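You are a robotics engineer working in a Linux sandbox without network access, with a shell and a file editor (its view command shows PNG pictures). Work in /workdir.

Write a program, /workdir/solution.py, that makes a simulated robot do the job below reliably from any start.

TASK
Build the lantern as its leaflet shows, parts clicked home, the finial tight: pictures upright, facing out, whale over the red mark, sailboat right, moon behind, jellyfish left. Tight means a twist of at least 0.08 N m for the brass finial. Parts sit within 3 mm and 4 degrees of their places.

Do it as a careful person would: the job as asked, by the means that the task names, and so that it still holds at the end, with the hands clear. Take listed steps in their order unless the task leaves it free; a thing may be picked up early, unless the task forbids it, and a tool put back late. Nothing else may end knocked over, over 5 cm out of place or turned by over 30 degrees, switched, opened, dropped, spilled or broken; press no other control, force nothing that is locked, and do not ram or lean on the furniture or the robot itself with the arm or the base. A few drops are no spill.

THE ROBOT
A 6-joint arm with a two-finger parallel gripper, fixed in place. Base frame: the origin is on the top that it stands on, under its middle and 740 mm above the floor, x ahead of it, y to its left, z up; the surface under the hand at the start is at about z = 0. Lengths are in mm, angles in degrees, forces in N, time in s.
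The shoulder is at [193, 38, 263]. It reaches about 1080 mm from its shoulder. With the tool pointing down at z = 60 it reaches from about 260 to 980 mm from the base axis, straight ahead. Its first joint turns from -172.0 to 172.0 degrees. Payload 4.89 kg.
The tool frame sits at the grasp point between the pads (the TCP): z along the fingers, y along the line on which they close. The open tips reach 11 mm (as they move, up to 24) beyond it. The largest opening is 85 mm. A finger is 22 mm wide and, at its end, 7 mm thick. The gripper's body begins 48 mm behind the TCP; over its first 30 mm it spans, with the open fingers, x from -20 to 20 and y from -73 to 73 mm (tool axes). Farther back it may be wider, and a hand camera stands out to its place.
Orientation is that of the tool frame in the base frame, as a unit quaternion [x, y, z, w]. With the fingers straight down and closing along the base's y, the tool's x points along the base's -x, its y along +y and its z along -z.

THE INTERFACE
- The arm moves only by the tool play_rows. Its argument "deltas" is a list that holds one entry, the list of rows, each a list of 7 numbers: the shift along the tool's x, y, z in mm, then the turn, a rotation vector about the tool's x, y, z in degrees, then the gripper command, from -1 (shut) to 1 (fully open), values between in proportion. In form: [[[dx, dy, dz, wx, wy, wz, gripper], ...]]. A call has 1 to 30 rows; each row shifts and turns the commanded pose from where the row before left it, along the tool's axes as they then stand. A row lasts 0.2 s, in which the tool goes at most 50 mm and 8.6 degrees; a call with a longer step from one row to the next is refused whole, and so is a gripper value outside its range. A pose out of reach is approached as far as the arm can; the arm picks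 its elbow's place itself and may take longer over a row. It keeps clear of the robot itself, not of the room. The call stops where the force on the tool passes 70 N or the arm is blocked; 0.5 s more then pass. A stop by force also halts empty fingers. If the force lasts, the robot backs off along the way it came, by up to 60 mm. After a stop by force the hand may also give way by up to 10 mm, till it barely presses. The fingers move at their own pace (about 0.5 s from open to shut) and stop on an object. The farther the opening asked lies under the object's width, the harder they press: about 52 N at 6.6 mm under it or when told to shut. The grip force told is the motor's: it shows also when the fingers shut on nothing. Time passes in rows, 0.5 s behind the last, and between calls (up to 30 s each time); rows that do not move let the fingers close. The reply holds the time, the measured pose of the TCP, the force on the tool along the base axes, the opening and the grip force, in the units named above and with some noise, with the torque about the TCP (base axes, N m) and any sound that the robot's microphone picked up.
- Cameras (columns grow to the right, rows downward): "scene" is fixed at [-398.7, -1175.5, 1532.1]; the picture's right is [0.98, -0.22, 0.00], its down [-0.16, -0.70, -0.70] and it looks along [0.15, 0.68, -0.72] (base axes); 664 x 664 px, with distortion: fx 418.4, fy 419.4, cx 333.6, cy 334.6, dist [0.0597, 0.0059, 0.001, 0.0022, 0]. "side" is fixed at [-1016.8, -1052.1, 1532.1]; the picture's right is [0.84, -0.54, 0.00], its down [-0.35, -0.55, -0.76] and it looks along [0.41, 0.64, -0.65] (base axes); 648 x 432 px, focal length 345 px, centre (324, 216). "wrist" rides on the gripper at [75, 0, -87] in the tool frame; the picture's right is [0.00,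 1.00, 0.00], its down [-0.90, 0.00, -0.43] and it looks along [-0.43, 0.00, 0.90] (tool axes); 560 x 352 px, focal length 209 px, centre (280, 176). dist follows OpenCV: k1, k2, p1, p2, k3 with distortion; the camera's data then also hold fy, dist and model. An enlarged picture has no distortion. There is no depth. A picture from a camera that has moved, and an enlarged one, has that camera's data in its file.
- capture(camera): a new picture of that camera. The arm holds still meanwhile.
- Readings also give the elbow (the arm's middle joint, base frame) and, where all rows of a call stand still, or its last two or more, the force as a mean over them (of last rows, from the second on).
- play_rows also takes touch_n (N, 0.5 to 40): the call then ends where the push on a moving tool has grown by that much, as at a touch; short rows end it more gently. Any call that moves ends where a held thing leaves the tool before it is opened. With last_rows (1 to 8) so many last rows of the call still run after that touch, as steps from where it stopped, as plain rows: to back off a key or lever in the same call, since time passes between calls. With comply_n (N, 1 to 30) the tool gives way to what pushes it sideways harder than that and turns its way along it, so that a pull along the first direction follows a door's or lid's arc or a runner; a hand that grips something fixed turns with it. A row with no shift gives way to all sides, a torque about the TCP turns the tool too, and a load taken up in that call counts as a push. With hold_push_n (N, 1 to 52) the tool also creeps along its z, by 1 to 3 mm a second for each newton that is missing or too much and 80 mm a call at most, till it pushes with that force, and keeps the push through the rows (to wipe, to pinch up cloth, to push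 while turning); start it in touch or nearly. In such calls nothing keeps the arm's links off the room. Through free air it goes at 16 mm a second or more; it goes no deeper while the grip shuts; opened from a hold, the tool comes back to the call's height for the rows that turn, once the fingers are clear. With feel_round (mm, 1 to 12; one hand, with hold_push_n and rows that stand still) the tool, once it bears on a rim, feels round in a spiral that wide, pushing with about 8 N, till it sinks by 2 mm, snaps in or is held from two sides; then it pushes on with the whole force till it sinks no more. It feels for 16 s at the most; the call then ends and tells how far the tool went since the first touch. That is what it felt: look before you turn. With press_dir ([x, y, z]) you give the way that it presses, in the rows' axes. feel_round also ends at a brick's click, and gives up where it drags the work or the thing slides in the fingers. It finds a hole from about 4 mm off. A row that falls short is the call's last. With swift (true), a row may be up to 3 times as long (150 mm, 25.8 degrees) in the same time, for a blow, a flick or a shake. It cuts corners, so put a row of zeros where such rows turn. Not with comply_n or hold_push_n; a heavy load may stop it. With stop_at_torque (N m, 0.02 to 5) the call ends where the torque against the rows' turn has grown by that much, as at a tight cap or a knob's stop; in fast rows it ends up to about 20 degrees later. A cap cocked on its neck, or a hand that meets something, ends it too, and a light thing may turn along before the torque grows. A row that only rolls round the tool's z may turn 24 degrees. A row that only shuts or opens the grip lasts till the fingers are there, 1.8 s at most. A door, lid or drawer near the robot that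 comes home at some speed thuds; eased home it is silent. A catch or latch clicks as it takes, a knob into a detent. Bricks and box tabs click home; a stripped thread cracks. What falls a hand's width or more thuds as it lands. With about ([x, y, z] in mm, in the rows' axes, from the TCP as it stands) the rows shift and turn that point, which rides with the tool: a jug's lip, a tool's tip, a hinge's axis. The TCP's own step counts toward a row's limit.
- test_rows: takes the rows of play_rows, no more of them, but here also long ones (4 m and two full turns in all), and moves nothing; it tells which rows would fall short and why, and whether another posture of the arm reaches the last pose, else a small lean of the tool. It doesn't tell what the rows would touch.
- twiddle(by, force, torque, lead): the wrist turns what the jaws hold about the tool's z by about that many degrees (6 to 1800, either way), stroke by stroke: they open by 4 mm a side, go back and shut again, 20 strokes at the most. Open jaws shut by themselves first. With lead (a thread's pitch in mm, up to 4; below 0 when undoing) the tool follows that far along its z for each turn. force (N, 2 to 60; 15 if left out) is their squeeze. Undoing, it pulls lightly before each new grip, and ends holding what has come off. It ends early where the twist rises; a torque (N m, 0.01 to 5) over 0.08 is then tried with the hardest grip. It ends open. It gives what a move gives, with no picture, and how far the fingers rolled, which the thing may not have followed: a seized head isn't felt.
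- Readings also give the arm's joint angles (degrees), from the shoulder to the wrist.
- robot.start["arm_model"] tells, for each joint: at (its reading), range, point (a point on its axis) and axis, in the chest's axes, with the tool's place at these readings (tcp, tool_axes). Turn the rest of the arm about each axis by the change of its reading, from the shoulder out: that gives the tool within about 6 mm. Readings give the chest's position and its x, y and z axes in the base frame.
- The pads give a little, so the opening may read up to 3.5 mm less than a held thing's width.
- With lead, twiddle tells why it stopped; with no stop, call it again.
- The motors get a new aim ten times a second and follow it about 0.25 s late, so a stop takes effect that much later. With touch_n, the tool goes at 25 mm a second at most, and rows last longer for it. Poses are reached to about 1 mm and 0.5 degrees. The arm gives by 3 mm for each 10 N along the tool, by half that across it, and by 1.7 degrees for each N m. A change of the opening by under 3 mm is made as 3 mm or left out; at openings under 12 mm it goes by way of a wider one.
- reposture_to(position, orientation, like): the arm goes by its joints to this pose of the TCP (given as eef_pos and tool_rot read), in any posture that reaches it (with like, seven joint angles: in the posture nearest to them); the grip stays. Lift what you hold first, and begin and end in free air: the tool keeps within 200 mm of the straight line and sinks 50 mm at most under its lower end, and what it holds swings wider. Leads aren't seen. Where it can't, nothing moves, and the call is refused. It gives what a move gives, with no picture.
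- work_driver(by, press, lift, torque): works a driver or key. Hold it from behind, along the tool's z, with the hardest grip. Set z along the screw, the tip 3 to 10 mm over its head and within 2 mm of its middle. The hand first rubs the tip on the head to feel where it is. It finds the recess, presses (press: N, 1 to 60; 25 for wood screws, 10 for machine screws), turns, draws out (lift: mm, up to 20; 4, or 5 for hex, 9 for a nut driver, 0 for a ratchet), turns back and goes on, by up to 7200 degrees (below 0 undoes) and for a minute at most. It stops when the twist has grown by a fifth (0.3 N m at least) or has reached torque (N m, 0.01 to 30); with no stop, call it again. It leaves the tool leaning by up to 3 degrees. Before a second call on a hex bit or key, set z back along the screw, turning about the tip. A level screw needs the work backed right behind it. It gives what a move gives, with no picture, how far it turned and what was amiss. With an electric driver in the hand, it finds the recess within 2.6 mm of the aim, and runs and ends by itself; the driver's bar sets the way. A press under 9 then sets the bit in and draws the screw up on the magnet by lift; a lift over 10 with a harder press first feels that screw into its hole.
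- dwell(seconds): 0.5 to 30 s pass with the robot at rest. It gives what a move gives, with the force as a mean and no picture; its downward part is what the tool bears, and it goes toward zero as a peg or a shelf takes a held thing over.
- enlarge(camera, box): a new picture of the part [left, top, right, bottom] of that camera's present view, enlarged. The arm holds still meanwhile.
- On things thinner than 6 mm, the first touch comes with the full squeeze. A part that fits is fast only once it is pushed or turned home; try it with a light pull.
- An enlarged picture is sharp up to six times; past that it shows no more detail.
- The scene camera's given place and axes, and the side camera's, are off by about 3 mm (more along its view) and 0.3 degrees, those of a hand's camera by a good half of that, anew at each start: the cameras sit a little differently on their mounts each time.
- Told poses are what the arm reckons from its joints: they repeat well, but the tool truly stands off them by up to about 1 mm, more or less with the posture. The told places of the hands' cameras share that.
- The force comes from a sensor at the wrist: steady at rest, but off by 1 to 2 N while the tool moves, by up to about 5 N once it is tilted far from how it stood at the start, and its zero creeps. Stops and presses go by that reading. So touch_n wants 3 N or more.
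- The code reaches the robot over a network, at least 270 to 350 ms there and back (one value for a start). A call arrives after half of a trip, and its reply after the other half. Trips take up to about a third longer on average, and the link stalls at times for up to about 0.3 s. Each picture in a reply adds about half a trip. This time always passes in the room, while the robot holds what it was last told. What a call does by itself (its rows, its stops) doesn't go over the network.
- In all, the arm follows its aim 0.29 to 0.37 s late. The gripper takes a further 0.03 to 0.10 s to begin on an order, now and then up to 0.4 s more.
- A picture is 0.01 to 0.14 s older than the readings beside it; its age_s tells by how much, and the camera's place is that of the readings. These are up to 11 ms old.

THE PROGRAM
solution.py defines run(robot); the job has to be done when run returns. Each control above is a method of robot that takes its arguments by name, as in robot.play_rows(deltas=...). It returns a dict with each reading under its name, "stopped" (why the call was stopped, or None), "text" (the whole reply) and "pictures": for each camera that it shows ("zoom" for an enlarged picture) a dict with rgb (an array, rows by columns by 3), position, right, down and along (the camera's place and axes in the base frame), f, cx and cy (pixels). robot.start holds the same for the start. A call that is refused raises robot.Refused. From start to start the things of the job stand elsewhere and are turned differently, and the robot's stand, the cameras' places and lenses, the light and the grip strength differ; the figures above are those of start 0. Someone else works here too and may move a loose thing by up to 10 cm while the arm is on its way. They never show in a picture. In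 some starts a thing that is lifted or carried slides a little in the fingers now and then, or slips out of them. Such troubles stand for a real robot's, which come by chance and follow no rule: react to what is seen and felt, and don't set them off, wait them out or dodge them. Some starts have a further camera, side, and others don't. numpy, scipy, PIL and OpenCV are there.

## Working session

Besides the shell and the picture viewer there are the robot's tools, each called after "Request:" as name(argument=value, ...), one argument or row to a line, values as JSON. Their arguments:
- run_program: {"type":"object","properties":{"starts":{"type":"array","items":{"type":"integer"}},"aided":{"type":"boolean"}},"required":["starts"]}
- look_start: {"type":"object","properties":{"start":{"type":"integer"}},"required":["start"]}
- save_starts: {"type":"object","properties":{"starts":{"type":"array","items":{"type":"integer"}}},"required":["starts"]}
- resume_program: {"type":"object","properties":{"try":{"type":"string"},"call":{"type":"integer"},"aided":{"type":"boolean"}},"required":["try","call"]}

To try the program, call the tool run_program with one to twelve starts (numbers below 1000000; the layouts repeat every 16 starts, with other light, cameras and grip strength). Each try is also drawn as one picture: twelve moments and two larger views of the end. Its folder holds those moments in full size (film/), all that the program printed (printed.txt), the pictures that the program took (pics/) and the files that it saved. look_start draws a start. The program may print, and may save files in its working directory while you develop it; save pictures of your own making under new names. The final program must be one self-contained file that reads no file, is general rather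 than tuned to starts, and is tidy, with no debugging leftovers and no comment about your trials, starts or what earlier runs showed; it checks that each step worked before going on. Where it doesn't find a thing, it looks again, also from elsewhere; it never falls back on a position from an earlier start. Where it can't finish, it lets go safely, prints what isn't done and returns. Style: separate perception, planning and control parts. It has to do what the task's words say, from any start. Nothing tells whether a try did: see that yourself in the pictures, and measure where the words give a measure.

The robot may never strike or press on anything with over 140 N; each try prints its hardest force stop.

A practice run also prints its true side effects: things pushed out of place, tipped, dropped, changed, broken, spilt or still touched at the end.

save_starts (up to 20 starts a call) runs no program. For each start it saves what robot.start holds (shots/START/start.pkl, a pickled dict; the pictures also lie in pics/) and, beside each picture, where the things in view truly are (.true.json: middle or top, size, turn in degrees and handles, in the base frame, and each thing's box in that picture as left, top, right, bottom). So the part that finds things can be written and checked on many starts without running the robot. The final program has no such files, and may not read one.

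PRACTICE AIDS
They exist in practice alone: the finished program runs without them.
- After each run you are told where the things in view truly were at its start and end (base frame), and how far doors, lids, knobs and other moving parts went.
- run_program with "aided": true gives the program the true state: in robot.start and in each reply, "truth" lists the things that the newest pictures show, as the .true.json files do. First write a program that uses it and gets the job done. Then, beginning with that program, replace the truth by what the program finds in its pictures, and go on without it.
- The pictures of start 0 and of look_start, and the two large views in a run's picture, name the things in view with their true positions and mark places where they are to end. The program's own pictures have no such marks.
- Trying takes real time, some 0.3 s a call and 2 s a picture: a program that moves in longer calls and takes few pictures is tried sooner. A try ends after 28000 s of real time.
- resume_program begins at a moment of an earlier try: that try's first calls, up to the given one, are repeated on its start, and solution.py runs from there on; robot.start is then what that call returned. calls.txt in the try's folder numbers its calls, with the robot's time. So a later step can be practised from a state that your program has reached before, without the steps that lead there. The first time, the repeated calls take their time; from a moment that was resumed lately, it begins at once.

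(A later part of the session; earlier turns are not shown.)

```bash
cd /workdir/dev; ls; wc -l src/*; cat build.py
```

```text
build.py
ev.sh
lib0.py
mkresume.py
mont.py
off.py
shim.py
src
src_v1
src_v2
src_v3mid
src_v4
sub.py
t1.py
t10.py
t11.py
t12.py
t13.py
t14.py
t15.py
t16.py
t17.py
t18.py
t19.py
t2.py
t20.py
t21.py
t22.py
t23.py
t24.py
t25.py
t26.py
t27.py
t28.py
t29.py
t3.py
t30.py
t4.py
t5.py
t6.py
t7.py
t8.py
t9.py
t9b.py
tools.py
world.py
x_drop.py
x_move.py
x_reach.py
x_resume.py
   104 src/a_geometry.py
   297 src/b_models.py
   168 src/c_perception.py
   291 src/d_search.py
    82 src/e_pictures.py
   377 src/f_planning.py
   151 src/g_control.py
   638 src/h_job.py
  2108 total
import glob,sys,re
src=''.join(open(f).read() for f in sorted(glob.glob('/workdir/dev/src/[a-z]_*.py')))
mode=sys.argv[1]
if mode=='final':
    src=''.join(l for l in src.splitlines(True) if not l.rstrip().endswith('# DEV'))
else:
    src+=open('/workdir/dev/shim.py').read()
    for extra in sys.argv[2:]: src+='\n'+open(extra).read()
compile(src,'solution.py','exec')
open('/workdir/solution.py','w').write(src)
print(mode,len(src.splitlines()),'lines')
```

```bash
cd /workdir/dev; cat src/a_geometry.py src/b_models.py
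```

```text
"""Builds the picture lantern: LED puck, posts, panels, top frame, roof and finial.

The file has four parts: models of the things, perception (edge fitting in the
hand camera's pictures), planning (grips, clearances, resting places) and control.
Lengths are in mm, angles in degrees and forces in N. A pose is a 4 x 4 matrix.
"""
import functools
import itertools
import re

import cv2
import numpy as np
from scipy.spatial import ConvexHull
from scipy.spatial.transform import Rotation

X, Y, Z = np.eye(3)


class Trouble(Exception):
    """A step did not go as planned."""


class Dropped(Trouble):
    """The held part has left the fingers."""


class Stuck(Exception):
    """There is no way to go on."""


# ----------------------------------------------------------------------------
# Geometry
# ----------------------------------------------------------------------------

def unit(v):
    v = np.asarray(v, float)
    return v / np.maximum(np.linalg.norm(v, axis=-1, keepdims=True), 1e-9)


def turn(axis, degrees):
    return Rotation.from_rotvec(unit(axis) * degrees, degrees=True).as_matrix()


def rotvec(R):
    return Rotation.from_matrix(R).as_rotvec(degrees=True)


def angle_between(a, b):
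    return float(np.degrees(np.arccos(np.clip(unit(a) @ unit(b), -1, 1))))


def swing(a, b):
    """The smallest rotation that takes direction a to direction b."""
    axis = np.cross(a, b)
    if np.linalg.norm(axis) < 1e-9:
        axis = np.cross(a, X if abs(unit(a)[0]) < 0.9 else Y)
    return turn(axis, angle_between(a, b))


def pose(t=(0, 0, 0), R=None):
    T = np.eye(4)
    T[:3, 3] = t
    if R is not None:
        T[:3, :3] = R
    return T


def upright(t, yaw=0.0):
    return pose(t, turn(Z, yaw))


def inverse(T):
    return pose(-T[:3, :3].T @ T[:3, 3], T[:3, :3].T)


def apply(T, points):
    return np.asarray(points, float) @ T[:3, :3].T + T[:3, 3]


def shifted(T, by):
    return pose(T[:3, 3] + by, T[:3, :3])


def turned(T, R, about):
    """The pose after the rotation R about a point, both in the outer frame."""
    return pose(about + R @ (T[:3, 3] - about), R @ T[:3, :3])


def tilt_of(T):
    return angle_between(T[:3, 2], Z)


def yaw_of(T):
    R = swing(T[:3, 2], Z) @ T[:3, :3]
    return float(np.degrees(np.arctan2(R[1, 0], R[0, 0])))


def wrap(angle, period=360.0):
    return (angle + period / 2) % period - period / 2


def grid(*axes):
    return np.stack(np.meshgrid(*axes, indexing="ij"), -1).reshape(-1, len(axes)).astype(float)


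# ----------------------------------------------------------------------------
# Models of the things. A part's origin is the middle of its foot, with z up.
# ----------------------------------------------------------------------------

def rectangle(z, wide, deep=None, at=(0, 0)):
    a, b = wide / 2, (deep or wide) / 2
    return np.array([[a, b, z], [-a, b, z], [-a, -b, z], [a, -b, z]]) + [*at, 0]


def circle(z, diameter, corners=24):
    a = np.arange(corners) * 2 * np.pi / corners
    return np.c_[diameter / 2 * np.cos(a), diameter / 2 * np.sin(a), np.full(corners, z)]


def block(z0, z1, wide, deep=None, at=(0, 0)):
    return [rectangle(z0, wide, deep, at), rectangle(z1, wide, deep, at)]


class Solid:
    """A convex body, given by points."""

    def __init__(self, points):
        points = np.vstack(points)
        hull = ConvexHull(points)
        self.corners = points[hull.vertices]
        self.triangles = points[hull.simplices]
        self.planes = np.unique(np.round(hull.equations, 5), axis=0)

    def distance(self, points):
        """A lower bound of the points' distances; below zero inside."""
        return (points @ self.planes[:, :3].T + self.planes[:, 3]).max(1)

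    def hides(self, points, eye):
        """Which points lie behind or in the body, seen from the eye."""
        start = points @ self.planes[:, :3].T + self.planes[:, 3] + 0.15
        rate = (eye - points) @ self.planes[:, :3].T
        rate[np.abs(rate) < 1e-9] = 1e-9
        cut = -start / rate
        enter = np.where(rate < 0, cut, 0.0).max(1)
        return np.maximum(enter, 0.0) < np.where(rate > 0, cut, 1.0).min(1)

    def skin(self, spacing):
        """Points spread over the surface."""
        points = []
        for a, b, c in self.triangles:
            n = int(max(np.linalg.norm([b - a, c - a, c - b], axis=1)) / spacing) + 2
            w = grid(np.linspace(0, 1, n), np.linspace(0, 1, n))
            w = w[w.sum(1) < 1.001]
            points.append(a + w[:, :1] * (b - a) + w[:, 1:] * (c - a))
        points = np.vstack(points)
        keep = np.unique(np.floor(points / (0.7 * spacing)), axis=0, return_index=True)[1]
        return np.vstack([points[keep], self.corners])


class Shape:
    """A rigid thing: convex solids, and points along the edges that a camera can see.

    bodies and hollows are stacks of rings; cores, if given, replace the bodies as solids.
    fold tells in how many turns about z it looks the same, rests at which tilts it can lie,
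    pale whether it may be burnt out in a picture, waist about which height it looks much the same upside down.
    The edge points lie spacing apart, but each edge gets at least the least number of them.
    """

    def __init__(self, bodies, hollows=(), cores=None, spacing=3.0, least=0, fold=1, rests=(0,),
                 pale=False, waist=None):
        self.fold, self.rests, self.pale, self.waist = fold, rests, pale, waist
        self.solids = [Solid(rings) for rings in cores or bodies]
        self.hollows = [Solid(rings) for rings in hollows]
        self.corners = np.vstack([s.corners for s in self.solids])
        self.middle = (self.corners.min(0) + self.corners.max(0)) / 2
        self.radius = float(np.linalg.norm(self.corners - self.middle, axis=1).max())
        self.skin = np.vstack([s.skin(5.0) for s in self.solids])
        for hollow in self.hollows:
            self.skin = self.skin[hollow.distance(self.skin) > 0.01]
        edges = [e for rings in bodies for e in self._edges(rings, 1)]
        edges += [e for rings in hollows for e in self._edges(rings, -1)]
        rows = []
        for k, (a, b, first, second, smooth) in enumerate(edges):
            n = max(least, int(np.linalg.norm(b - a) / spacing + (1 if smooth else k * 0.618 % 1)))
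            rows += [[*(a + (b - a) * (i + 0.5) / n), *unit(b - a), *first, *second, smooth] for i in range(n)]
        rows = np.array(rows)
        rows = rows[np.all([s.distance(rows[:, :3]) > -0.3 for s in self.solids], axis=0)]
        self.points, self.tangents, self.first, self.second = np.split(rows[:, :12], 4, axis=1)
        self.smooth = rows[:, 12] > 0

    @staticmethod
    def _edges(rings, side):
        n = len(rings[0])
        faces = [np.tile(-Z, (n, 1))]
        for low, high in zip(rings, rings[1:]):
            faces.append(side * unit(np.cross(np.roll(low, -1, 0) - low, high - low)))
        faces.append(np.tile(Z, (n, 1)))
        for k, ring in enumerate(rings):
            for i in range(n):
                below, above = faces[k][i], faces[k + 1][i]
                yield ring[i], ring[(i + 1) % n], below, above, n > 4 and below @ above > 0.9
                if k and side > 0:
                    yield rings[k - 1][i], ring[i], faces[k][i - 1], faces[k][i], n > 4

    def facing(self, eye, pick=slice(None)):
        """Which edge points are turned toward the eye (or eyes), in the shape's frame."""
        points, first, second = self.points[pick], self.first[pick], self.second[pick]
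        a = eye @ first.T > (points * first).sum(1)
        b = eye @ second.T > (points * second).sum(1)
        return np.where(self.smooth[pick], a ^ b, a | b)


def four(offset):
    return [(x * offset, y * offset) for x in (1, -1) for y in (1, -1)]


def sides(offset):
    return [(offset, 0), (0, offset), (-offset, 0), (0, -offset)]


ROUND = 24              # the fold of a round part
PITCH = 41.0            # posts and panels stand this far from the lantern's axis
BASE_HEIGHT = 18.0
SOCKET_FLOOR = 8.0      # floor of the puck's recess and of the posts' sockets
POST_LENGTH, POST_SHOULDER = 106.0, 99.0
PANEL_WIDTH, PANEL_HEIGHT = 75.0, 88.0
FRAME_HEIGHT, FRAME_BAR = 9.0, 20.8
ROOF_SPIGOT, ROOF_BOSS, ROOF_HEIGHT = 7.0, 51.0, 62.0
PLATE_HEIGHT = 9.0
RED_MARK = np.array([-51.5, 0.0, BASE_HEIGHT])

BASE = Shape([block(0, BASE_HEIGHT, 108)],
             [block(SOCKET_FLOOR, BASE_HEIGHT, 10.3, at=at) for at in four(PITCH)]
             + [[circle(SOCKET_FLOOR, 43, 32), circle(BASE_HEIGHT, 43, 32)]])
PUCK = Shape([[circle(0, 40), circle(1, 42), circle(19, 42), circle(20, 40)], [circle(20, 32), circle(23, 26)]],
             fold=ROUND, rests=(0, 90, 180), pale=True, waist=10)
POST_RIBS = [block(10, 96, 5, at=at) + [rectangle(POST_SHOULDER, 3, at=at)] for at in four(4.5)]
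POST_FOOT = [rectangle(0, 6.5)] + block(2, 10, 9.5)
POST = Shape(POST_RIBS + [POST_FOOT, block(POST_SHOULDER, 104, 6.2) + [rectangle(POST_LENGTH, 3.2)]],
             cores=POST_RIBS + [POST_FOOT, block(10, 104, 6.2) + [rectangle(POST_LENGTH, 3.2)]],
             spacing=2.0, fold=4, rests=(90,), waist=53)
PANEL = Shape([block(0, PANEL_HEIGHT, 3, PANEL_WIDTH)],      # the picture is on its +x face
              spacing=2.0, least=6, rests=(90, -90), pale=True)
FRAME = Shape([block(0, FRAME_HEIGHT, 108)],
              [block(0, FRAME_HEIGHT, 108 - 2 * FRAME_BAR)]
              + [block(0, FRAME_HEIGHT, 7.8, at=at) for at in four(PITCH)],
              cores=[block(0, FRAME_HEIGHT, FRAME_BAR if x else 108, FRAME_BAR if y else 108, (x, y))
                     for x, y in sides(54 - FRAME_BAR / 2)], fold=4)
ROOF = Shape([block(0, ROOF_SPIGOT, 65.5), block(ROOF_SPIGOT, 9, 114) + [rectangle(37, 28)],
              block(37, ROOF_BOSS, 26), [circle(ROOF_BOSS, 6, 12), circle(ROOF_HEIGHT, 6, 12)]],
             fold=4, rests=(0, 135))
FINIAL_COLLAR = [circle(0, 14.3), circle(4, 14.3)]
FINIAL_HEAD = [circle(4, 22), circle(14, 22), circle(18, 12), circle(24, 4.4)]
FINIAL = Shape([FINIAL_COLLAR, FINIAL_HEAD], [[circle(0, 6.5), circle(13, 6.5)]],
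               cores=[FINIAL_COLLAR, FINIAL_HEAD[:3], FINIAL_HEAD[2:]], spacing=1.2, fold=ROUND, rests=(0, 86, 132))

# The jig, in the frame of the base that lies in its nest. The leaflet stands behind it.
PANEL_SLOTS = [(-35, 235, 0), (75, 235, 0), (-35, 125, 0), (75, 125, 0)]
POST_HOLES = [(95 + x, -245 + y, 1) for x, y in four(23)]
FRAME_REST = (88, -130, 10)
JIG = Shape([block(-PLATE_HEIGHT, 0, 240, 600, (30, 0)), block(0, 10, 70, at=(95, -245))]
            + [block(0, 15, 20, 88, at[:2]) for at in PANEL_SLOTS]
            + [block(0, 10, 100, 8, (88, -130 + y)) for y in (23, -23)]
            + [block(0, 8, 8 if x else 64, 8 if y else 64, (x, y)) for x, y in sides(59)],
            [block(0, 15, 4.2, 77, at[:2]) for at in PANEL_SLOTS]
            + [block(1, 10, 10.3, at=at[:2]) for at in POST_HOLES], spacing=5.0)
LEAFLET = Shape([[rectangle(0, 185, 420, (92.5, 0)), rectangle(265, 2, 420, (184, 0))]], spacing=6.0)
KEEP_OUT = Shape([[rectangle(0, 230, 450, (101, 0)), rectangle(265, 76, 450, (178, 0))]], spacing=50.0)  # around it
BEHIND_JIG = pose((179, -20, -PLATE_HEIGHT))
WORK_AREA = np.array([[-260, -480], [260, 400]])

# The hand, in the tool frame.
CAMERA = np.array([75.0, 0.0, -87.0])
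WRIST = [Solid(block(-80, -48, 40, 76)), Solid([circle(-235, 80, 12), circle(-78, 80, 12)]),
         Solid(block(-135, -78, 24, 36, (-46, 0))), Solid(block(-122, -76, 66, 32, (68, 0))),
         Solid([circle(-310, 120, 12), circle(-180, 120, 12)])]


def tip_depth(opening):
    """How far the finger tips lie beyond the TCP."""
    return float(np.interp(opening, [0, 22, 42, 60, 73, 85], [24.0, 24.1, 22.2, 18.9, 15.3, 10.7]))


@functools.lru_cache(maxsize=None)
def fingers(opening):
    """Pads, their backings and the links behind them."""
    inner, tip = opening / 2, tip_depth(opening)
    pieces = [(11, [(0, 0), (7, 0), (7, 38), (0, 38)]),
              (9, [(5, 6), (11, 6), (13, 12), (13, 38), (5, 38)]),
              (15, [(1, 37), (31, 36), (35, 45), (70 - inner, 78), (68 - inner, tip + 85),
                    (10 - inner, tip + 65), (0, 50)])]
    return [Solid([[x, side * (inner + y), tip - back] for y, back in outline for x in (-half, half)])
            for half, outline in pieces for side in (1, -1)]


class Thing:
    """A shape at a pose."""

    def __init__(self, shape, T):
        self.shape, self.T = shape, T

    @property
    def middle(self):
        return apply(self.T, self.shape.middle)

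    def moved(self, by):
        return Thing(self.shape, by @ self.T)

    def twins(self):
        """All poses in which it looks the same."""
        return [self.T @ upright((0, 0, 0), 360 * k / self.shape.fold) for k in range(self.shape.fold)]

    def lookalikes(self):
        """The thing itself and the poses that are easily mistaken for it: end for end, or upright if it is round."""
        poses = [self.T]
        if self.shape.waist is not None:
            poses.append(self.T @ pose((0, 0, 2 * self.shape.waist), turn(Y, 180)))
        if self.shape.fold == ROUND and 8 < tilt_of(self.T) < 170:
            poses.append(pose(self.middle - self.shape.middle))
        return [Thing(self.shape, T) for T in poses]

    def error(self, other):
        """How far it is from another pose of its shape: in mm and in degrees."""
        angle = min(np.linalg.norm(rotvec(T[:3, :3].T @ self.T[:3, :3])) for T in other.twins())
        if self.shape.fold == ROUND:
            angle = angle_between(self.T[:3, 2], other.T[:3, 2])
        return float(np.linalg.norm(self.middle - other.middle)), angle

    def hides(self, points, eye):
        back = inverse(self.T)
        points, eye = apply(back, points), apply(back, eye)
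        return np.any([s.hides(points, eye) for s in self.shape.solids], axis=0)

    def depth(self, points):
        """How deep the points lie in its material; below zero outside."""
        points = apply(inverse(self.T), points)
        inside = np.max([-solid.distance(points) for solid in self.shape.solids], axis=0)
        return np.min([inside] + [hollow.distance(points) for hollow in self.shape.hollows], axis=0)

    def intrusion(self, others):
        """How deep it reaches into the table or the other things; infinite if it can't be 3 mm off and have room."""
        def depth(shift):
            inside = [thing.depth(points + side * shift).max(initial=0) for thing, points, side in meetings]
            return max([0.0, -skin[:, 2].min() - shift[2]] + inside)

        skin, meetings = apply(self.T, self.shape.skin), []
        for other in others:
            apart = np.linalg.norm(self.middle - other.middle) > self.shape.radius + other.shape.radius
            yielding = other.shape is KEEP_OUT or other.shape is PANEL and self.shape.fold != ROUND
            if not yielding and not apart:
                theirs = apply(other.T, other.shape.skin)
                meetings += [(other, skin[other.depth(skin) > -3], 1), (self, theirs[self.depth(theirs) > -3], -1)]
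        return depth(0 * Z) if any(depth(shift) < 0.9 for shift in grid(*[(0, -2.2, 2.2)] * 3)) else np.inf

    def levelled(self):
        """The same thing, turned about its axis so that its y axis is as level as can be."""
        if self.shape.fold != ROUND:
            return Thing(self.shape, min(self.twins(), key=lambda T: round(abs(T[2, 1]), 1)))
        z = self.T[:3, 2]
        y = unit(np.cross(Z, z)) if 1 < tilt_of(self.T) < 179 else unit(np.cross(z, X))
        return Thing(self.shape, pose(self.T[:3, 3], np.c_[np.cross(y, z), y, z]))

    def at_rest(self, relief):
        """The thing in the nearest attitude in which it can lie on a level surface, set down on the relief."""
        ups = [T[:3, :3] @ turn(Y, -tilt) @ Z for T in self.levelled().twins() for tilt in self.shape.rests]
        T = turned(self.T, swing(max(ups, key=lambda up: up[2]), Z), self.middle)
        return Thing(self.shape, shifted(T, relief.lack(apply(T, self.shape.skin), "inner") * Z))


class Relief:
    """The heights of all that stands on the table, on a raster of 1 mm around a centre."""

    SIZE = 1200

    def __init__(self, things, centre):
        self.origin = np.round(centre[:2]) - self.SIZE // 2
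        self.exact = np.zeros((self.SIZE, self.SIZE), np.float32)
        for thing in things:
            for solid in thing.shape.solids:
                self._add(solid, thing.T)
        self.inner = cv2.erode(self.exact, np.ones((5, 5), np.uint8))
        self.close, self.wide = (cv2.dilate(self.exact, np.ones((n, n), np.uint8)) for n in (3, 19))

    def _add(self, solid, T):
        cells = self._cells(apply(T, solid.corners))
        (x0, y0), (x1, y1) = cells.min(0), cells.max(0) + 1
        normals = solid.planes[:, :3] @ T[:3, :3].T
        rise = np.where(np.abs(normals[:, 2]) < 1e-5, 1e-5, normals[:, 2])
        xy = grid(np.arange(x0, x1), np.arange(y0, y1)) + self.origin
        z = (normals @ T[:3, 3] - solid.planes[:, 3] - xy @ normals[:, :2].T) / rise
        top, bottom = z[:, rise > 0].min(1), z[:, rise < 0].max(1)
        patch = self.exact[x0:x1, y0:y1]
        np.maximum(patch, np.where(top >= bottom, top, 0).reshape(patch.shape), out=patch)

    def _cells(self, points):
        return np.clip(np.round(points[..., :2] - self.origin), 0, self.SIZE - 1).astype(int)

    def lack(self, points, margin="close"):
        """How far the points have to rise to be clear, with an inner, exact, close or wide margin sideways."""
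        cells = self._cells(points)
        return (getattr(self, margin)[cells[..., 0], cells[..., 1]] - points[..., 2]).max(-1)
```

```bash
cd /workdir/dev; cat src/c_perception.py src/d_search.py
```

```text
# ----------------------------------------------------------------------------
# Perception
# ----------------------------------------------------------------------------

def sample(image, uv):
    """Bilinear lookup at pixel places of shape (rows, columns, 2)."""
    uv = (uv - 0.5).astype(np.float32)
    return cv2.remap(image, uv[..., 0], uv[..., 1], cv2.INTER_LINEAR, borderMode=cv2.BORDER_REPLICATE)


def told_place(picture):
    """The camera's pose as the picture's data tell it."""
    axes = np.array([picture["right"], picture["down"], picture["along"]], float).T
    return pose(picture["position"], Rotation.from_matrix(axes).as_matrix())


class View:
    """A picture, with the tool's pose and opening and the camera's pose in the tool frame."""

    def __init__(self, picture, tool, opening, mount):
        self.rgb = np.ascontiguousarray(picture["rgb"][..., :3])
        self.size = np.array(self.rgb.shape[1::-1])
        self.focal, self.centre = float(picture["f"]), np.array([picture["cx"], picture["cy"]], float)
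        self.tool, self.fingers = tool, fingers(round(opening)) + WRIST[:1]
        self.opening, self.told = opening, told_place(picture)  # DEV
        self.set_mount(mount)
        smooth = cv2.GaussianBlur(self.rgb.astype(np.float32), (0, 0), 0.7)
        self.dx = cv2.Sobel(smooth, cv2.CV_32F, 1, 0, scale=1 / 8)
        self.dy = cv2.Sobel(smooth, cv2.CV_32F, 0, 1, scale=1 / 8)
        grain = float(np.median(np.hypot(self.dx, self.dy)))
        self.faint = 0.4 + 1.8 * grain + 0.004 * cv2.GaussianBlur(smooth.mean(2), (0, 0), 3)
        self.burnt = cv2.erode((smooth.min(2) > 247).astype(np.float32), np.ones((3, 3), np.uint8))

    def set_mount(self, mount):
        camera = self.tool @ mount
        self.eye, self.axes = camera[:3, 3], camera[:3, :3]

    def project(self, points):
        local = (np.asarray(points) - self.eye) @ self.axes
        return self.centre + self.focal * local[..., :2] / np.maximum(local[..., 2:], 1.0)

    def ray(self, uv):
        xy = (np.asarray(uv, float) - self.centre) / self.focal
        return unit(np.concatenate([xy, np.ones_like(xy[..., :1])], -1) @ self.axes.T)

    def at_height(self, uv, z):
        ray = self.ray(uv)
        return self.eye + ray * (z - self.eye[2]) / np.minimum(ray[..., 2:], -1e-3)

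    def scale(self, point):
        """Pixels for each mm at that point."""
        return self.focal / max((point - self.eye) @ self.axes[:, 2], 20.0)

    def inside(self, uv, border=2):
        return np.all((uv > border) & (uv < self.size - border), axis=-1)

    def cover(self, solids, T):
        """The pixels that the solids cover."""
        mask = np.zeros(self.rgb.shape[:2], np.uint8)
        for solid in solids:
            uv = np.clip(self.project(apply(T, solid.corners)), -2e4, 2e4)
            cv2.fillConvexPoly(mask, cv2.convexHull(uv.astype(np.int32)), 1)
        return cv2.dilate(mask, np.ones((5, 5), np.uint8)) > 0

    def visible(self, thing, others=()):
        """Indices of the thing's edge points that this picture can show."""
        shape = thing.shape
        index = np.flatnonzero(shape.facing(apply(inverse(thing.T), self.eye)))
        index = index[self.inside(self.project(apply(thing.T, shape.points[index])))]
        points = apply(thing.T, shape.points[index])
        hidden = thing.hides(points, self.eye)
        for other in others:
            hidden |= other.hides(points, self.eye)
        back = inverse(self.tool)
        for solid in self.fingers:
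            hidden |= solid.hides(apply(back, points), apply(back, self.eye))
        return index[~hidden]


def match_edges(thing, view, reach, others):
    """Looks across each visible model edge, up to reach mm, for an edge in the picture.

    Returns the points, how their offsets (in pixels) change as they shift, the offsets
    and a weight from 0 to 1 for each.
    """
    index = view.visible(thing, others)
    points = apply(thing.T, thing.shape.points[index])
    if not len(index):
        return points, points, np.zeros(0), np.zeros(0)
    uv = view.project(points)
    along = unit(view.project(points + 0.1 * thing.shape.tangents[index] @ thing.T[:3, :3].T) - uv)
    normal = along[:, ::-1] * [1, -1]
    span = max(2.0, reach * view.scale(thing.middle))
    steps = np.linspace(-span - 0.5, span + 0.5, 2 * int(min(2 * span, 40)) + 3)
    line = uv[:, None] + steps[:, None] * normal[:, None]
    dx, dy = (sum(sample(d, line + k * along[:, None]) for k in (-1.5, 0, 1.5)) / 3 for d in (view.dx, view.dy))
    across = np.sqrt(((dx * normal[:, :1, None] + dy * normal[:, 1:, None]) ** 2).mean(2))
    skew = np.sqrt(((dx * along[:, :1, None] + dy * along[:, 1:, None]) ** 2).mean(2))
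    strength = across / sample(view.faint, line)
    before, here, after = across[:, :-2], across[:, 1:-1], across[:, 2:]
    peak = (here > before) & (here >= after) & (strength[:, 1:-1] > 1) & (skew[:, 1:-1] < 0.6 * here)
    worth = peak * np.log1p(strength[:, 1:-1]) * np.exp(-0.5 * (steps[1:-1] / (0.7 * span)) ** 2)
    rows, best = np.arange(len(points)), worth.argmax(1)
    a, b, c = before[rows, best], here[rows, best], after[rows, best]
    offsets = steps[1 + best] + (steps[1] - steps[0]) * np.clip(0.5 * (a - c) / (a - 2 * b + c - 1e-6), -1, 1)
    weights = (worth[rows, best] > 0) * np.minimum(1.0, strength[rows, 1 + best] / 3)
    rates = np.stack([((view.project(points + 0.1 * e) - uv) * normal).sum(1) / 0.1 for e in (X, Y, Z)], 1)
    return points, rates, offsets, weights


def edge_equations(thing, view, reach, others, pivot):
    """Weighted rows that tie a shift (mm) and a turn (degrees) about the pivot to the edges."""
    points, rates, offsets, weights = match_edges(thing, view, reach, others)
    loose = max(0.8, 0.5 * reach * view.scale(thing.middle))
    weights = np.sqrt(weights) / (1 + (offsets / loose) ** 2) / (2 * loose)
    rows = np.c_[rates, np.radians(np.cross(points - pivot, rates))]
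    return rows * weights[:, None], offsets * weights


def confirmed_edges(thing, views, others):
    """How many of the model's edge points the pictures confirm, and how many they could show."""
    good = total = 0
    for view in views:
        points, _, offsets, weights = match_edges(thing, view, 0.5, others)
        confirmed = (weights > 0) & (np.abs(offsets) < max(1.0, 0.45 * view.scale(thing.middle)))
        good, total = good + confirmed.sum(), total + len(points)
        if thing.shape.pale and not confirmed.all():
            total -= 0.8 * sample(view.burnt, view.project(points[None, ~confirmed])).sum()
    return good, total


def agreement(thing, views, others=()):
    good, total = confirmed_edges(thing, views, others)
    return good / (total + 10.0)


FREE = (10, 10, 10, 15, 15, 15)
LEVEL = (10, 10, 0.3, 0.01, 0.01, 10)
PLACED = (1, 1, 0.3, 0.03, 0.03, 0.7)
PLACED_LOOSELY = (1, 1, 1, 0.4, 0.4, 0.7)


def fit_together(things, views, leeway=FREE, reach=3.0, others=(), axes=None, pivot=None):
    """The motion that brings the things, as one body, onto the pictures' edges.

    leeway tells how far they are expected to be shifted along and turned about the axes.
    """
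    basis = np.kron(np.eye(2), np.eye(3) if axes is None else axes)
    pivot = things[0].middle if pivot is None else pivot
    prior, state, motion = np.diag(1.0 / np.square(leeway)), np.zeros(6), np.eye(4)
    while True:
        for _ in range(3):
            moved = [thing.moved(motion) for thing in things]
            parts = [edge_equations(thing, view, reach, [*others, *(m for m in moved if m is not thing)],
                                    apply(motion, pivot)) for thing in moved for view in views]
            rows, offsets = np.vstack([p[0] for p in parts]) @ basis, np.hstack([p[1] for p in parts])
            state += np.linalg.solve(rows.T @ rows + prior, rows.T @ offsets - prior @ state)
            shift, spin = np.split(basis @ state, 2)
            motion = shifted(turned(np.eye(4), turn(spin, np.linalg.norm(spin)), pivot), shift)
        if reach <= 0.6:
            return motion
        reach /= 2


def fit(thing, views, *settings, **named):
    """Refines a pose on the pictures' edges."""
    return thing.moved(fit_together([thing], views, *settings, **named))


FAIR, SURE = 0.42, 0.68     # shares of a model's edges that the pictures have to confirm


def colour_mask(rgb, shape):
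    """The pixels in the shape's telling colour, or None if it has none."""
    r, g, b = np.moveaxis(cv2.GaussianBlur(rgb.astype(np.float32), (0, 0), 0.8), 2, 0)
    if shape is ROOF:
        return (g - r > 0.25 * g + 6) & (b - r > 0.15 * b + 4) & (g > 0.85 * b)
    if shape is FINIAL:
        return (r - b > 0.35 * r + 5) & (g > 0.6 * r) & (g < 1.05 * r) & (g - b > 0.27 * g)
    if shape is BASE:
        return (r - g > 0.25 * r + 10) & (b > 0.75 * g)
    return None


def in_batches(function, R, t, *settings):
    """Calls a function of many poses on a few of them at a time, to spare memory."""
    return np.hstack([function(R[i:i + 500], t[i:i + 500], *settings) for i in range(0, len(t), 500)])


def distance_to(mask):
    return cv2.distanceTransform((~mask).astype(np.uint8), cv2.DIST_L2, 3)


class Clues:
    """What a view offers to a search: the edges that no known thing explains, and the colour sought."""

    DIRECTIONS = 12

    def __init__(self, view, shape, known):
        self.view, self.shape = view, shape
        self.blind = view.cover(view.fingers, view.tool)
        explained = cv2.dilate((colour_mask(view.rgb, ROOF) & (shape is not ROOF)).astype(np.uint8), np.ones((7, 7)))
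        for thing in known:
            if thing.shape in (PANEL, KEEP_OUT):
                self.blind |= view.cover(thing.shape.solids, thing.T)
            index = view.visible(thing, [other for other in known if other is not thing])
            points, along = apply(thing.T, thing.shape.points[index]), thing.shape.tangents[index] @ thing.T[:3, :3].T
            strokes = np.stack([view.project(points + k * along) for k in (-2.5, 2.5)], 1)
            cv2.polylines(explained, list(strokes.astype(np.int32)), False, 1, 3)
        xx, yy = (view.dx ** 2).mean(2), (view.dy ** 2).mean(2)
        across = 0.5 * np.arctan2(2 * (view.dx * view.dy).mean(2), xx - yy)
        strength = np.minimum(20 * np.sqrt(xx + yy) / view.faint, 3e4)
        edges = cv2.Canny(*((strength * f(across)).astype(np.int16) for f in (np.cos, np.sin)), 22, 44, L2gradient=True)
        edges = (edges > 0) & ~self.blind & (explained == 0)
        step = np.pi / self.DIRECTIONS
        self.to_edge = np.array([distance_to(edges & (np.abs(wrap(across - k * step, np.pi)) < step))
                                 for k in range(self.DIRECTIONS)])
        if shape.pale:
            self.blind |= view.burnt > 0
        colour = colour_mask(view.rgb, shape)
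        self.marks = edges if colour is None else colour & ~self.blind
        self.to_colour = None if colour is None else distance_to(self.marks)

    def sights(self, jig, near):
        """The eye and the direction to each mark in the work area, or in its part near a point."""
        marks = np.argwhere(self.marks)[:, ::-1] + 0.5
        spots = self.view.at_height(marks, 25.0)
        local = apply(inverse(jig.T), spots)[:, :2]
        usable = np.all((local > WORK_AREA[0]) & (local < WORK_AREA[1]), axis=1)
        if near is not None:
            usable &= np.linalg.norm(spots[:, :2] - near[:2], axis=1) < 190
        return np.c_[np.tile(self.view.eye, (usable.sum(), 1)), self.view.ray(marks[usable])]

    def mismatch(self, R, t, pick, cap):
        """For many poses at once, how badly the picked edge points fit: below zero where they do."""
        view, shape = self.view, self.shape
        turns = np.swapaxes(R, 1, 2)
        points = (shape.points[pick] - shape.middle) @ turns + t[:, None]
        uv = view.project(points)
        along = view.project(points + shape.tangents[pick] @ turns) - uv
        direction = np.round(np.arctan2(along[..., 0], -along[..., 1]) * self.DIRECTIONS / np.pi).astype(int)
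        u, v = np.moveaxis(np.clip(uv, 0, view.size - 1).astype(int), 2, 0)
        pixels = cap * view.focal / np.maximum((t - view.eye) @ view.axes[:, 2], 20.0)[:, None]
        cost = np.minimum(self.to_edge[direction % self.DIRECTIONS, v, u] / pixels, 1.0)
        if self.to_colour is not None and shape is not BASE:
            cost = (cost + np.minimum(self.to_colour[v, u] / pixels, 1.0)) / 2
        facing = shape.facing(((view.eye - t)[:, None] @ R)[:, 0] + shape.middle, pick)
        return ((cost - 0.6) * (facing & view.inside(uv) & ~self.blind[v, u])).mean(1)


def random_turns(rng, count, spread):
    return Rotation.from_rotvec(rng.normal(0, 1, (count, 3)) * spread, degrees=True).as_matrix()


def evolve(shape, clues, R, t, step, rng, relief=None):
    """Improves many poses (turn and middle) by random steps that shrink, and returns the best distinct ones.

    With a relief, they have to stay on it, and the results lie in different places.
    """
    def misfit(R, t, pick, cap):
        total = sum(c.mismatch(R, t, pick, cap) for c in clues)
        if relief is not None:
            lack = relief.lack(skin @ np.swapaxes(R, 1, 2) + t[:, None], "inner")
            total += 0.02 * len(clues) * np.clip(np.abs(lack) - 5, 0, 10)
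        return total

    def cost(R, t, cap, count):
        return in_batches(misfit, R, t, np.sort(rng.permutation(len(shape.points))[:count]), cap)

    skin = shape.skin[rng.permutation(len(shape.skin))[:80]] - shape.middle
    costs = cost(R, t, 2 * step, 90)
    for keep, shrink in ((300, 1), (200, 0.8), (120, 0.6), (80, 0.5), (50, 0.35), (30, 0.25), (20, 0.18), (12, 0.12),
                         (6, 0)):
        order = np.argsort(costs)
        cells = np.round(np.c_[t / (2 * step), 2.5 * R[:, :, 2]])[order]
        best = order[np.sort(np.unique(cells, axis=0, return_index=True)[1])][:1000]
        if relief is not None:
            rivals = np.tril(np.linalg.norm(t[best, None] - t[best], axis=2) < 30, -1).sum(1)
            best = best[rivals < keep / 3]
        best = best[:keep]
        if not shrink:
            return [Thing(shape, pose(t[i] - R[i] @ shape.middle, R[i])) for i in best]
        tries = 40 if keep > 100 else 70
        size = rng.uniform(0, shrink * step, (len(best) * tries, 1))
        size[::tries] = 0
        R = random_turns(rng, len(size), np.degrees(size / max(shape.radius, 25))) @ np.repeat(R[best], tries, 0)
        t = np.repeat(t[best], tries, 0) + rng.normal(0, 1, (len(size), 3)) * size
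        costs = cost(R, t, step * (0.6 + shrink), 90 if keep > 100 else 200)


def poses_around(things, count, shift, spin, rng):
    """Random poses near the things' poses, also turned end for end."""
    which = rng.integers(len(things), size=count)
    flips = np.array([np.eye(3), np.eye(3), turn(Y, 180)])[rng.integers(3, size=count)]
    R = random_turns(rng, count, rng.uniform(0, spin, (count, 1))) @ np.array([p.T[:3, :3] for p in things])[which]
    return R @ flips, np.array([p.middle for p in things])[which] + rng.normal(0, 1, (count, 3)) * shift


def resting_poses(shape, sights, count, relief, rng):
    """Random poses in which the shape lies on the relief, level, askew or tipped up, with an edge on a line of sight.

    A line of sight is an eye and a direction.
    """
    def lack(R, t):
        return relief.lack(skin @ np.swapaxes(R, 1, 2) + t[:, None], "inner")

    kind = rng.integers(3, size=(count, 1))
    rests = np.array([turn(Y, tilt) for tilt in shape.rests])[rng.integers(len(shape.rests), size=count)]
    tips = np.array([X, Y])[rng.integers(2, size=count)] * rng.uniform(-90, 90, (count, 1)) * (kind == 1)
    R = (random_turns(rng, count, rng.uniform(0, 35, (count, 1)) * (kind == 2)) @ random_turns(rng, count, (0, 0, 360))
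         @ Rotation.from_rotvec(tips, degrees=True).as_matrix() @ rests)
    edge = (R @ (shape.points[rng.integers(len(shape.points), size=count)] - shape.middle)[..., None])[..., 0]
    eye, ray = np.split(sights[rng.integers(len(sights), size=count)], 2, axis=1)
    skin = shape.skin[rng.permutation(len(shape.skin))[:60]] - shape.middle
    height = PLATE_HEIGHT - (R[:, 2] @ skin.T).min(1)
    for _ in range(2):
        t = eye + ray * ((height + edge[:, 2] - eye[:, 2]) / ray[:, 2])[:, None] - edge
        height = t[:, 2] + in_batches(lack, R, t)
    return R, np.c_[t[:, :2], height]


def ranked(candidates, views, known, relief, favoured=()):
    """The possible candidates with their agreement, the best first. The favoured ones need less evidence."""
    rated = []
    for thing in [*candidates, *favoured]:
        doubt = (0.28 if thing in favoured else 0.35) + 0.12 * max(0.0, thing.intrusion(known) - 1.2)
        if np.isfinite(doubt) and relief.lack(apply(thing.T, thing.shape.skin)) > -5:
            good, total = confirmed_edges(thing, views, known)
            rated.append((good - doubt * total, good / (total + 10.0), thing))
    return [entry[1:] for entry in sorted(rated, key=lambda entry: -entry[0])]


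def search_table(shape, views, known, jig, likely=(), near=None):
    """Looks for a loose part in the work area: anywhere, near a point, or about the likely poses."""
    def novel(thing):
        return sum(c.mismatch(thing.T[None, :3, :3], thing.middle[None], slice(None), 5.0) for c in clues) < 0

    rng = np.random.default_rng(len(views))
    clues = [Clues(view, shape, known) for view in views]
    sights = np.vstack([c.sights(jig, near) for c in clues])
    if not len(sights):
        return []
    relief = Relief([thing for thing in known if thing.shape is not KEEP_OUT], jig.middle)
    found = evolve(shape, clues, *resting_poses(shape, sights, 60000, relief, rng), 6.0, rng, relief)
    if len(likely):
        found += evolve(shape, clues, *poses_around(likely, 6000, (6, 6, 4), 20, rng), 5.0, rng)[:2]
    found = [other for thing in found for other in fit(thing, views, FREE, 3.0, known).lookalikes()]
    resting = [fit(thing.at_rest(relief), views, LEVEL, 2.0, known) for thing in found]
    return ranked([thing for thing in found + resting if novel(thing)], views, known, relief)


def search_closely(guess, views, known):
    """Poses all around the guessed one that fit the close views."""
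    rng = np.random.default_rng(len(views))
    spin = 120 if guess.shape.fold == ROUND else 15
    clues = [Clues(view, guess.shape, known) for view in views]
    found = evolve(guess.shape, clues, *poses_around([guess], 15000, 5, spin, rng), 2.5, rng)
    return ([fit(thing, views, FREE, 1.0, known) for thing in found]
            + [fit(other, views, FREE, 2.0, known) for thing in found[:2] for other in thing.lookalikes()[1:]])


def measure(guess, views, known, relief, places):
    """The agreement and pose of a part near the guess. Poses in one of the places or at rest are favoured."""
    def best(free):
        resting = [fit(thing.at_rest(relief), views, LEVEL, 2.0, known) for thing in free]
        return [*ranked(free, views, known, relief, placed + resting), (0.0, guess)][0]

    placed = [fit(place, views, leeway, 1.2, known) for place in places if place.error(guess)[0] < 15
              for leeway in (PLACED, PLACED_LOOSELY)]
    free = [fit(guess, views, FREE, 2.4, known)]
    score, part = best(free)
    if part not in placed and (score < SURE or tilt_of(part.T) > 8 or guess.shape.fold == ROUND):
        score, part = best(free + search_closely(guess, views, known))
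    return score, part


def measure_held(held, view, others, downs):
    """The pose of a held part, which may have slid along one of the downs or turned between the pads."""
    axes, pads = view.tool[:3, :3], apply(view.tool, (0, 0, 16))

    def evidence(thing):
        _, rates, offsets, weights = match_edges(thing, view, 0.5, others)
        telling = 1 - (unit(rates) @ axes[:, 1]) ** 2
        near = np.exp(-(offsets / max(1.0, 0.45 * view.scale(thing.middle))) ** 2)
        return telling @ ((weights > 0) * near - 0.3) / (telling.sum() + 5)

    def refined(T, reach):
        return fit(Thing(held.shape, T), [view], (0.3, 0.7, 0.3, 0.3, 0.2, 0.3), reach, others, axes, pads)

    kept = refined(held.T, 1.2)
    starts = [shifted(held.T, aside * axes[:, 0] + axes[:, 1] * ((kept.middle - held.middle) @ axes[:, 1]))
              for aside in (0, -0.7, 0.7)]
    moves = [(0.03 * (way > 1) + 0.002 * way, shifted(T, way * down))
             for T in starts for down in downs for way in np.arange(-1, 17, 0.75)]
    moves += [(0.08 + 0.003 * abs(angle), turned(T, turn(axes[:, 1], angle), pads))
              for T in starts for angle in np.arange(-12, 12.1, 0.75)]
    moves.sort(key=lambda move: move[0] - evidence(Thing(held.shape, move[1])))
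    options = [(doubt, refined(T, 0.6)) for doubt, T in moves[:5]]
    score, best = max(((evidence(thing) - doubt, thing) for doubt, thing in options), key=lambda pair: pair[0])
    return best if score > max(0.04, evidence(kept) + 0.06) else kept


def search_base(view):
    """Looks for the base in its jig, starting from each red spot. Returns its agreement and pose."""
    clues = Clues(view, BASE, ())
    count, _, stats, centres = cv2.connectedComponentsWithStats(clues.marks.astype(np.uint8))
    marks = view.at_height(centres[1:] + 0.5, PLATE_HEIGHT + BASE_HEIGHT)
    marks = [mark for mark, area in zip(marks, stats[1:, cv2.CC_STAT_AREA])
             if 20 < area / view.scale(mark) ** 2 < 900 and 250 < np.hypot(*mark[:2]) < 1000]
    poses = grid(np.arange(0, 360, 3), (-4, 0, 4), (-4, 0, 4))
    R = Rotation.from_rotvec(poses[:, :1] * Z, degrees=True).as_matrix()
    found = [(0.0, None)]
    for mark in marks:
        t = mark + R @ (BASE.middle - RED_MARK) + poses[:, 1:] @ np.eye(2, 3)
        best = clues.mismatch(R, t, slice(None, None, 2), 8.0).argmin()
        base = fit(Thing(BASE, pose(t[best] - R[best] @ BASE.middle, R[best])), [view], LEVEL, 3.0)
        jig = fit(Thing(JIG, base.T), [view], LEVEL, 5.0, [base], pivot=base.middle)
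        found.append((min(agreement(base, [view]), 1.5 * agreement(jig, [view], [base])), base))
    return max(found, key=lambda pair: pair[0])


def search_leaflet(views, known, jig):
    """Looks for the leaflet behind the jig. Returns its agreement and pose."""
    clues = [Clues(view, LEAFLET, known) for view in views]
    poses = grid(range(-20, 140, 4), range(-150, 151, 7), range(-16, 17))
    R = jig.T[:3, :3] @ Rotation.from_rotvec(poses[:, 2:] * Z, degrees=True).as_matrix()
    t = apply(jig.T @ BEHIND_JIG, poses * (1, 1, 0)) + R @ LEAFLET.middle
    front = np.flatnonzero((LEAFLET.first[:, 0] < -0.5) | (LEAFLET.second[:, 0] < -0.5))[::2]
    best = sum(in_batches(c.mismatch, R, t, front, 8.0) for c in clues).argmin()
    leaflet = fit(Thing(LEAFLET, pose(t[best] - R[best] @ LEAFLET.middle, R[best])), views, LEVEL, 3.0, known)
    return agreement(leaflet, views, known), leaflet


def calibrate(base, views, told_mount):
    """Finds the camera's true mount and the base's pose from views with the hand turned differently."""
    shifts = grid(np.arange(-18, 19, 2), np.arange(-18, 19, 2), [0])
    R = np.tile(base.T[:3, :3], (len(shifts), 1, 1))
    seen = [shifts[Clues(view, BASE, ()).mismatch(R, base.middle + shifts, slice(None), 3.0).argmin(), :2]
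            for view in views]
    rows = np.vstack([np.c_[np.eye(2), -view.tool[:2, :2]] for view in views])
    prior = np.diag(np.array([10, 10, 0.2, 0.01, 0.01, 10, 4, 4, 4, 0.3, 0.3, 0.3]) ** -2.0)
    state = np.zeros(12)        # the base's shift and turn, then the mount's
    state[[0, 1, 6, 7]] = np.linalg.lstsq(rows, np.hstack(seen), rcond=None)[0]
    for reach in (3, 3, 3, 2, 2, 1, 1, 0.6, 0.6, None):
        found = Thing(BASE, shifted(turned(base.T, turn(Z, state[5]), base.middle), state[:3]))
        mount = shifted(turned(told_mount, turn(state[9:], np.linalg.norm(state[9:])), told_mount[:3, 3]), state[6:9])
        for view in views:
            view.set_mount(mount)
        if reach is None:
            return mount, found
        rows, offsets = [], []
        for view in views:
            own, offset = edge_equations(found, view, reach, (), found.middle)
            about_eye = own[:, 3:] + np.radians(np.cross(found.middle - view.eye, own[:, :3]))
            rows.append(np.c_[own, -own[:, :3] @ view.tool[:3, :3], -about_eye @ view.tool[:3, :3]])
            offsets.append(offset)
        rows, offsets = np.vstack(rows), np.hstack(offsets)
        state += np.linalg.solve(rows.T @ rows + prior, rows.T @ offsets - prior @ state)
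```

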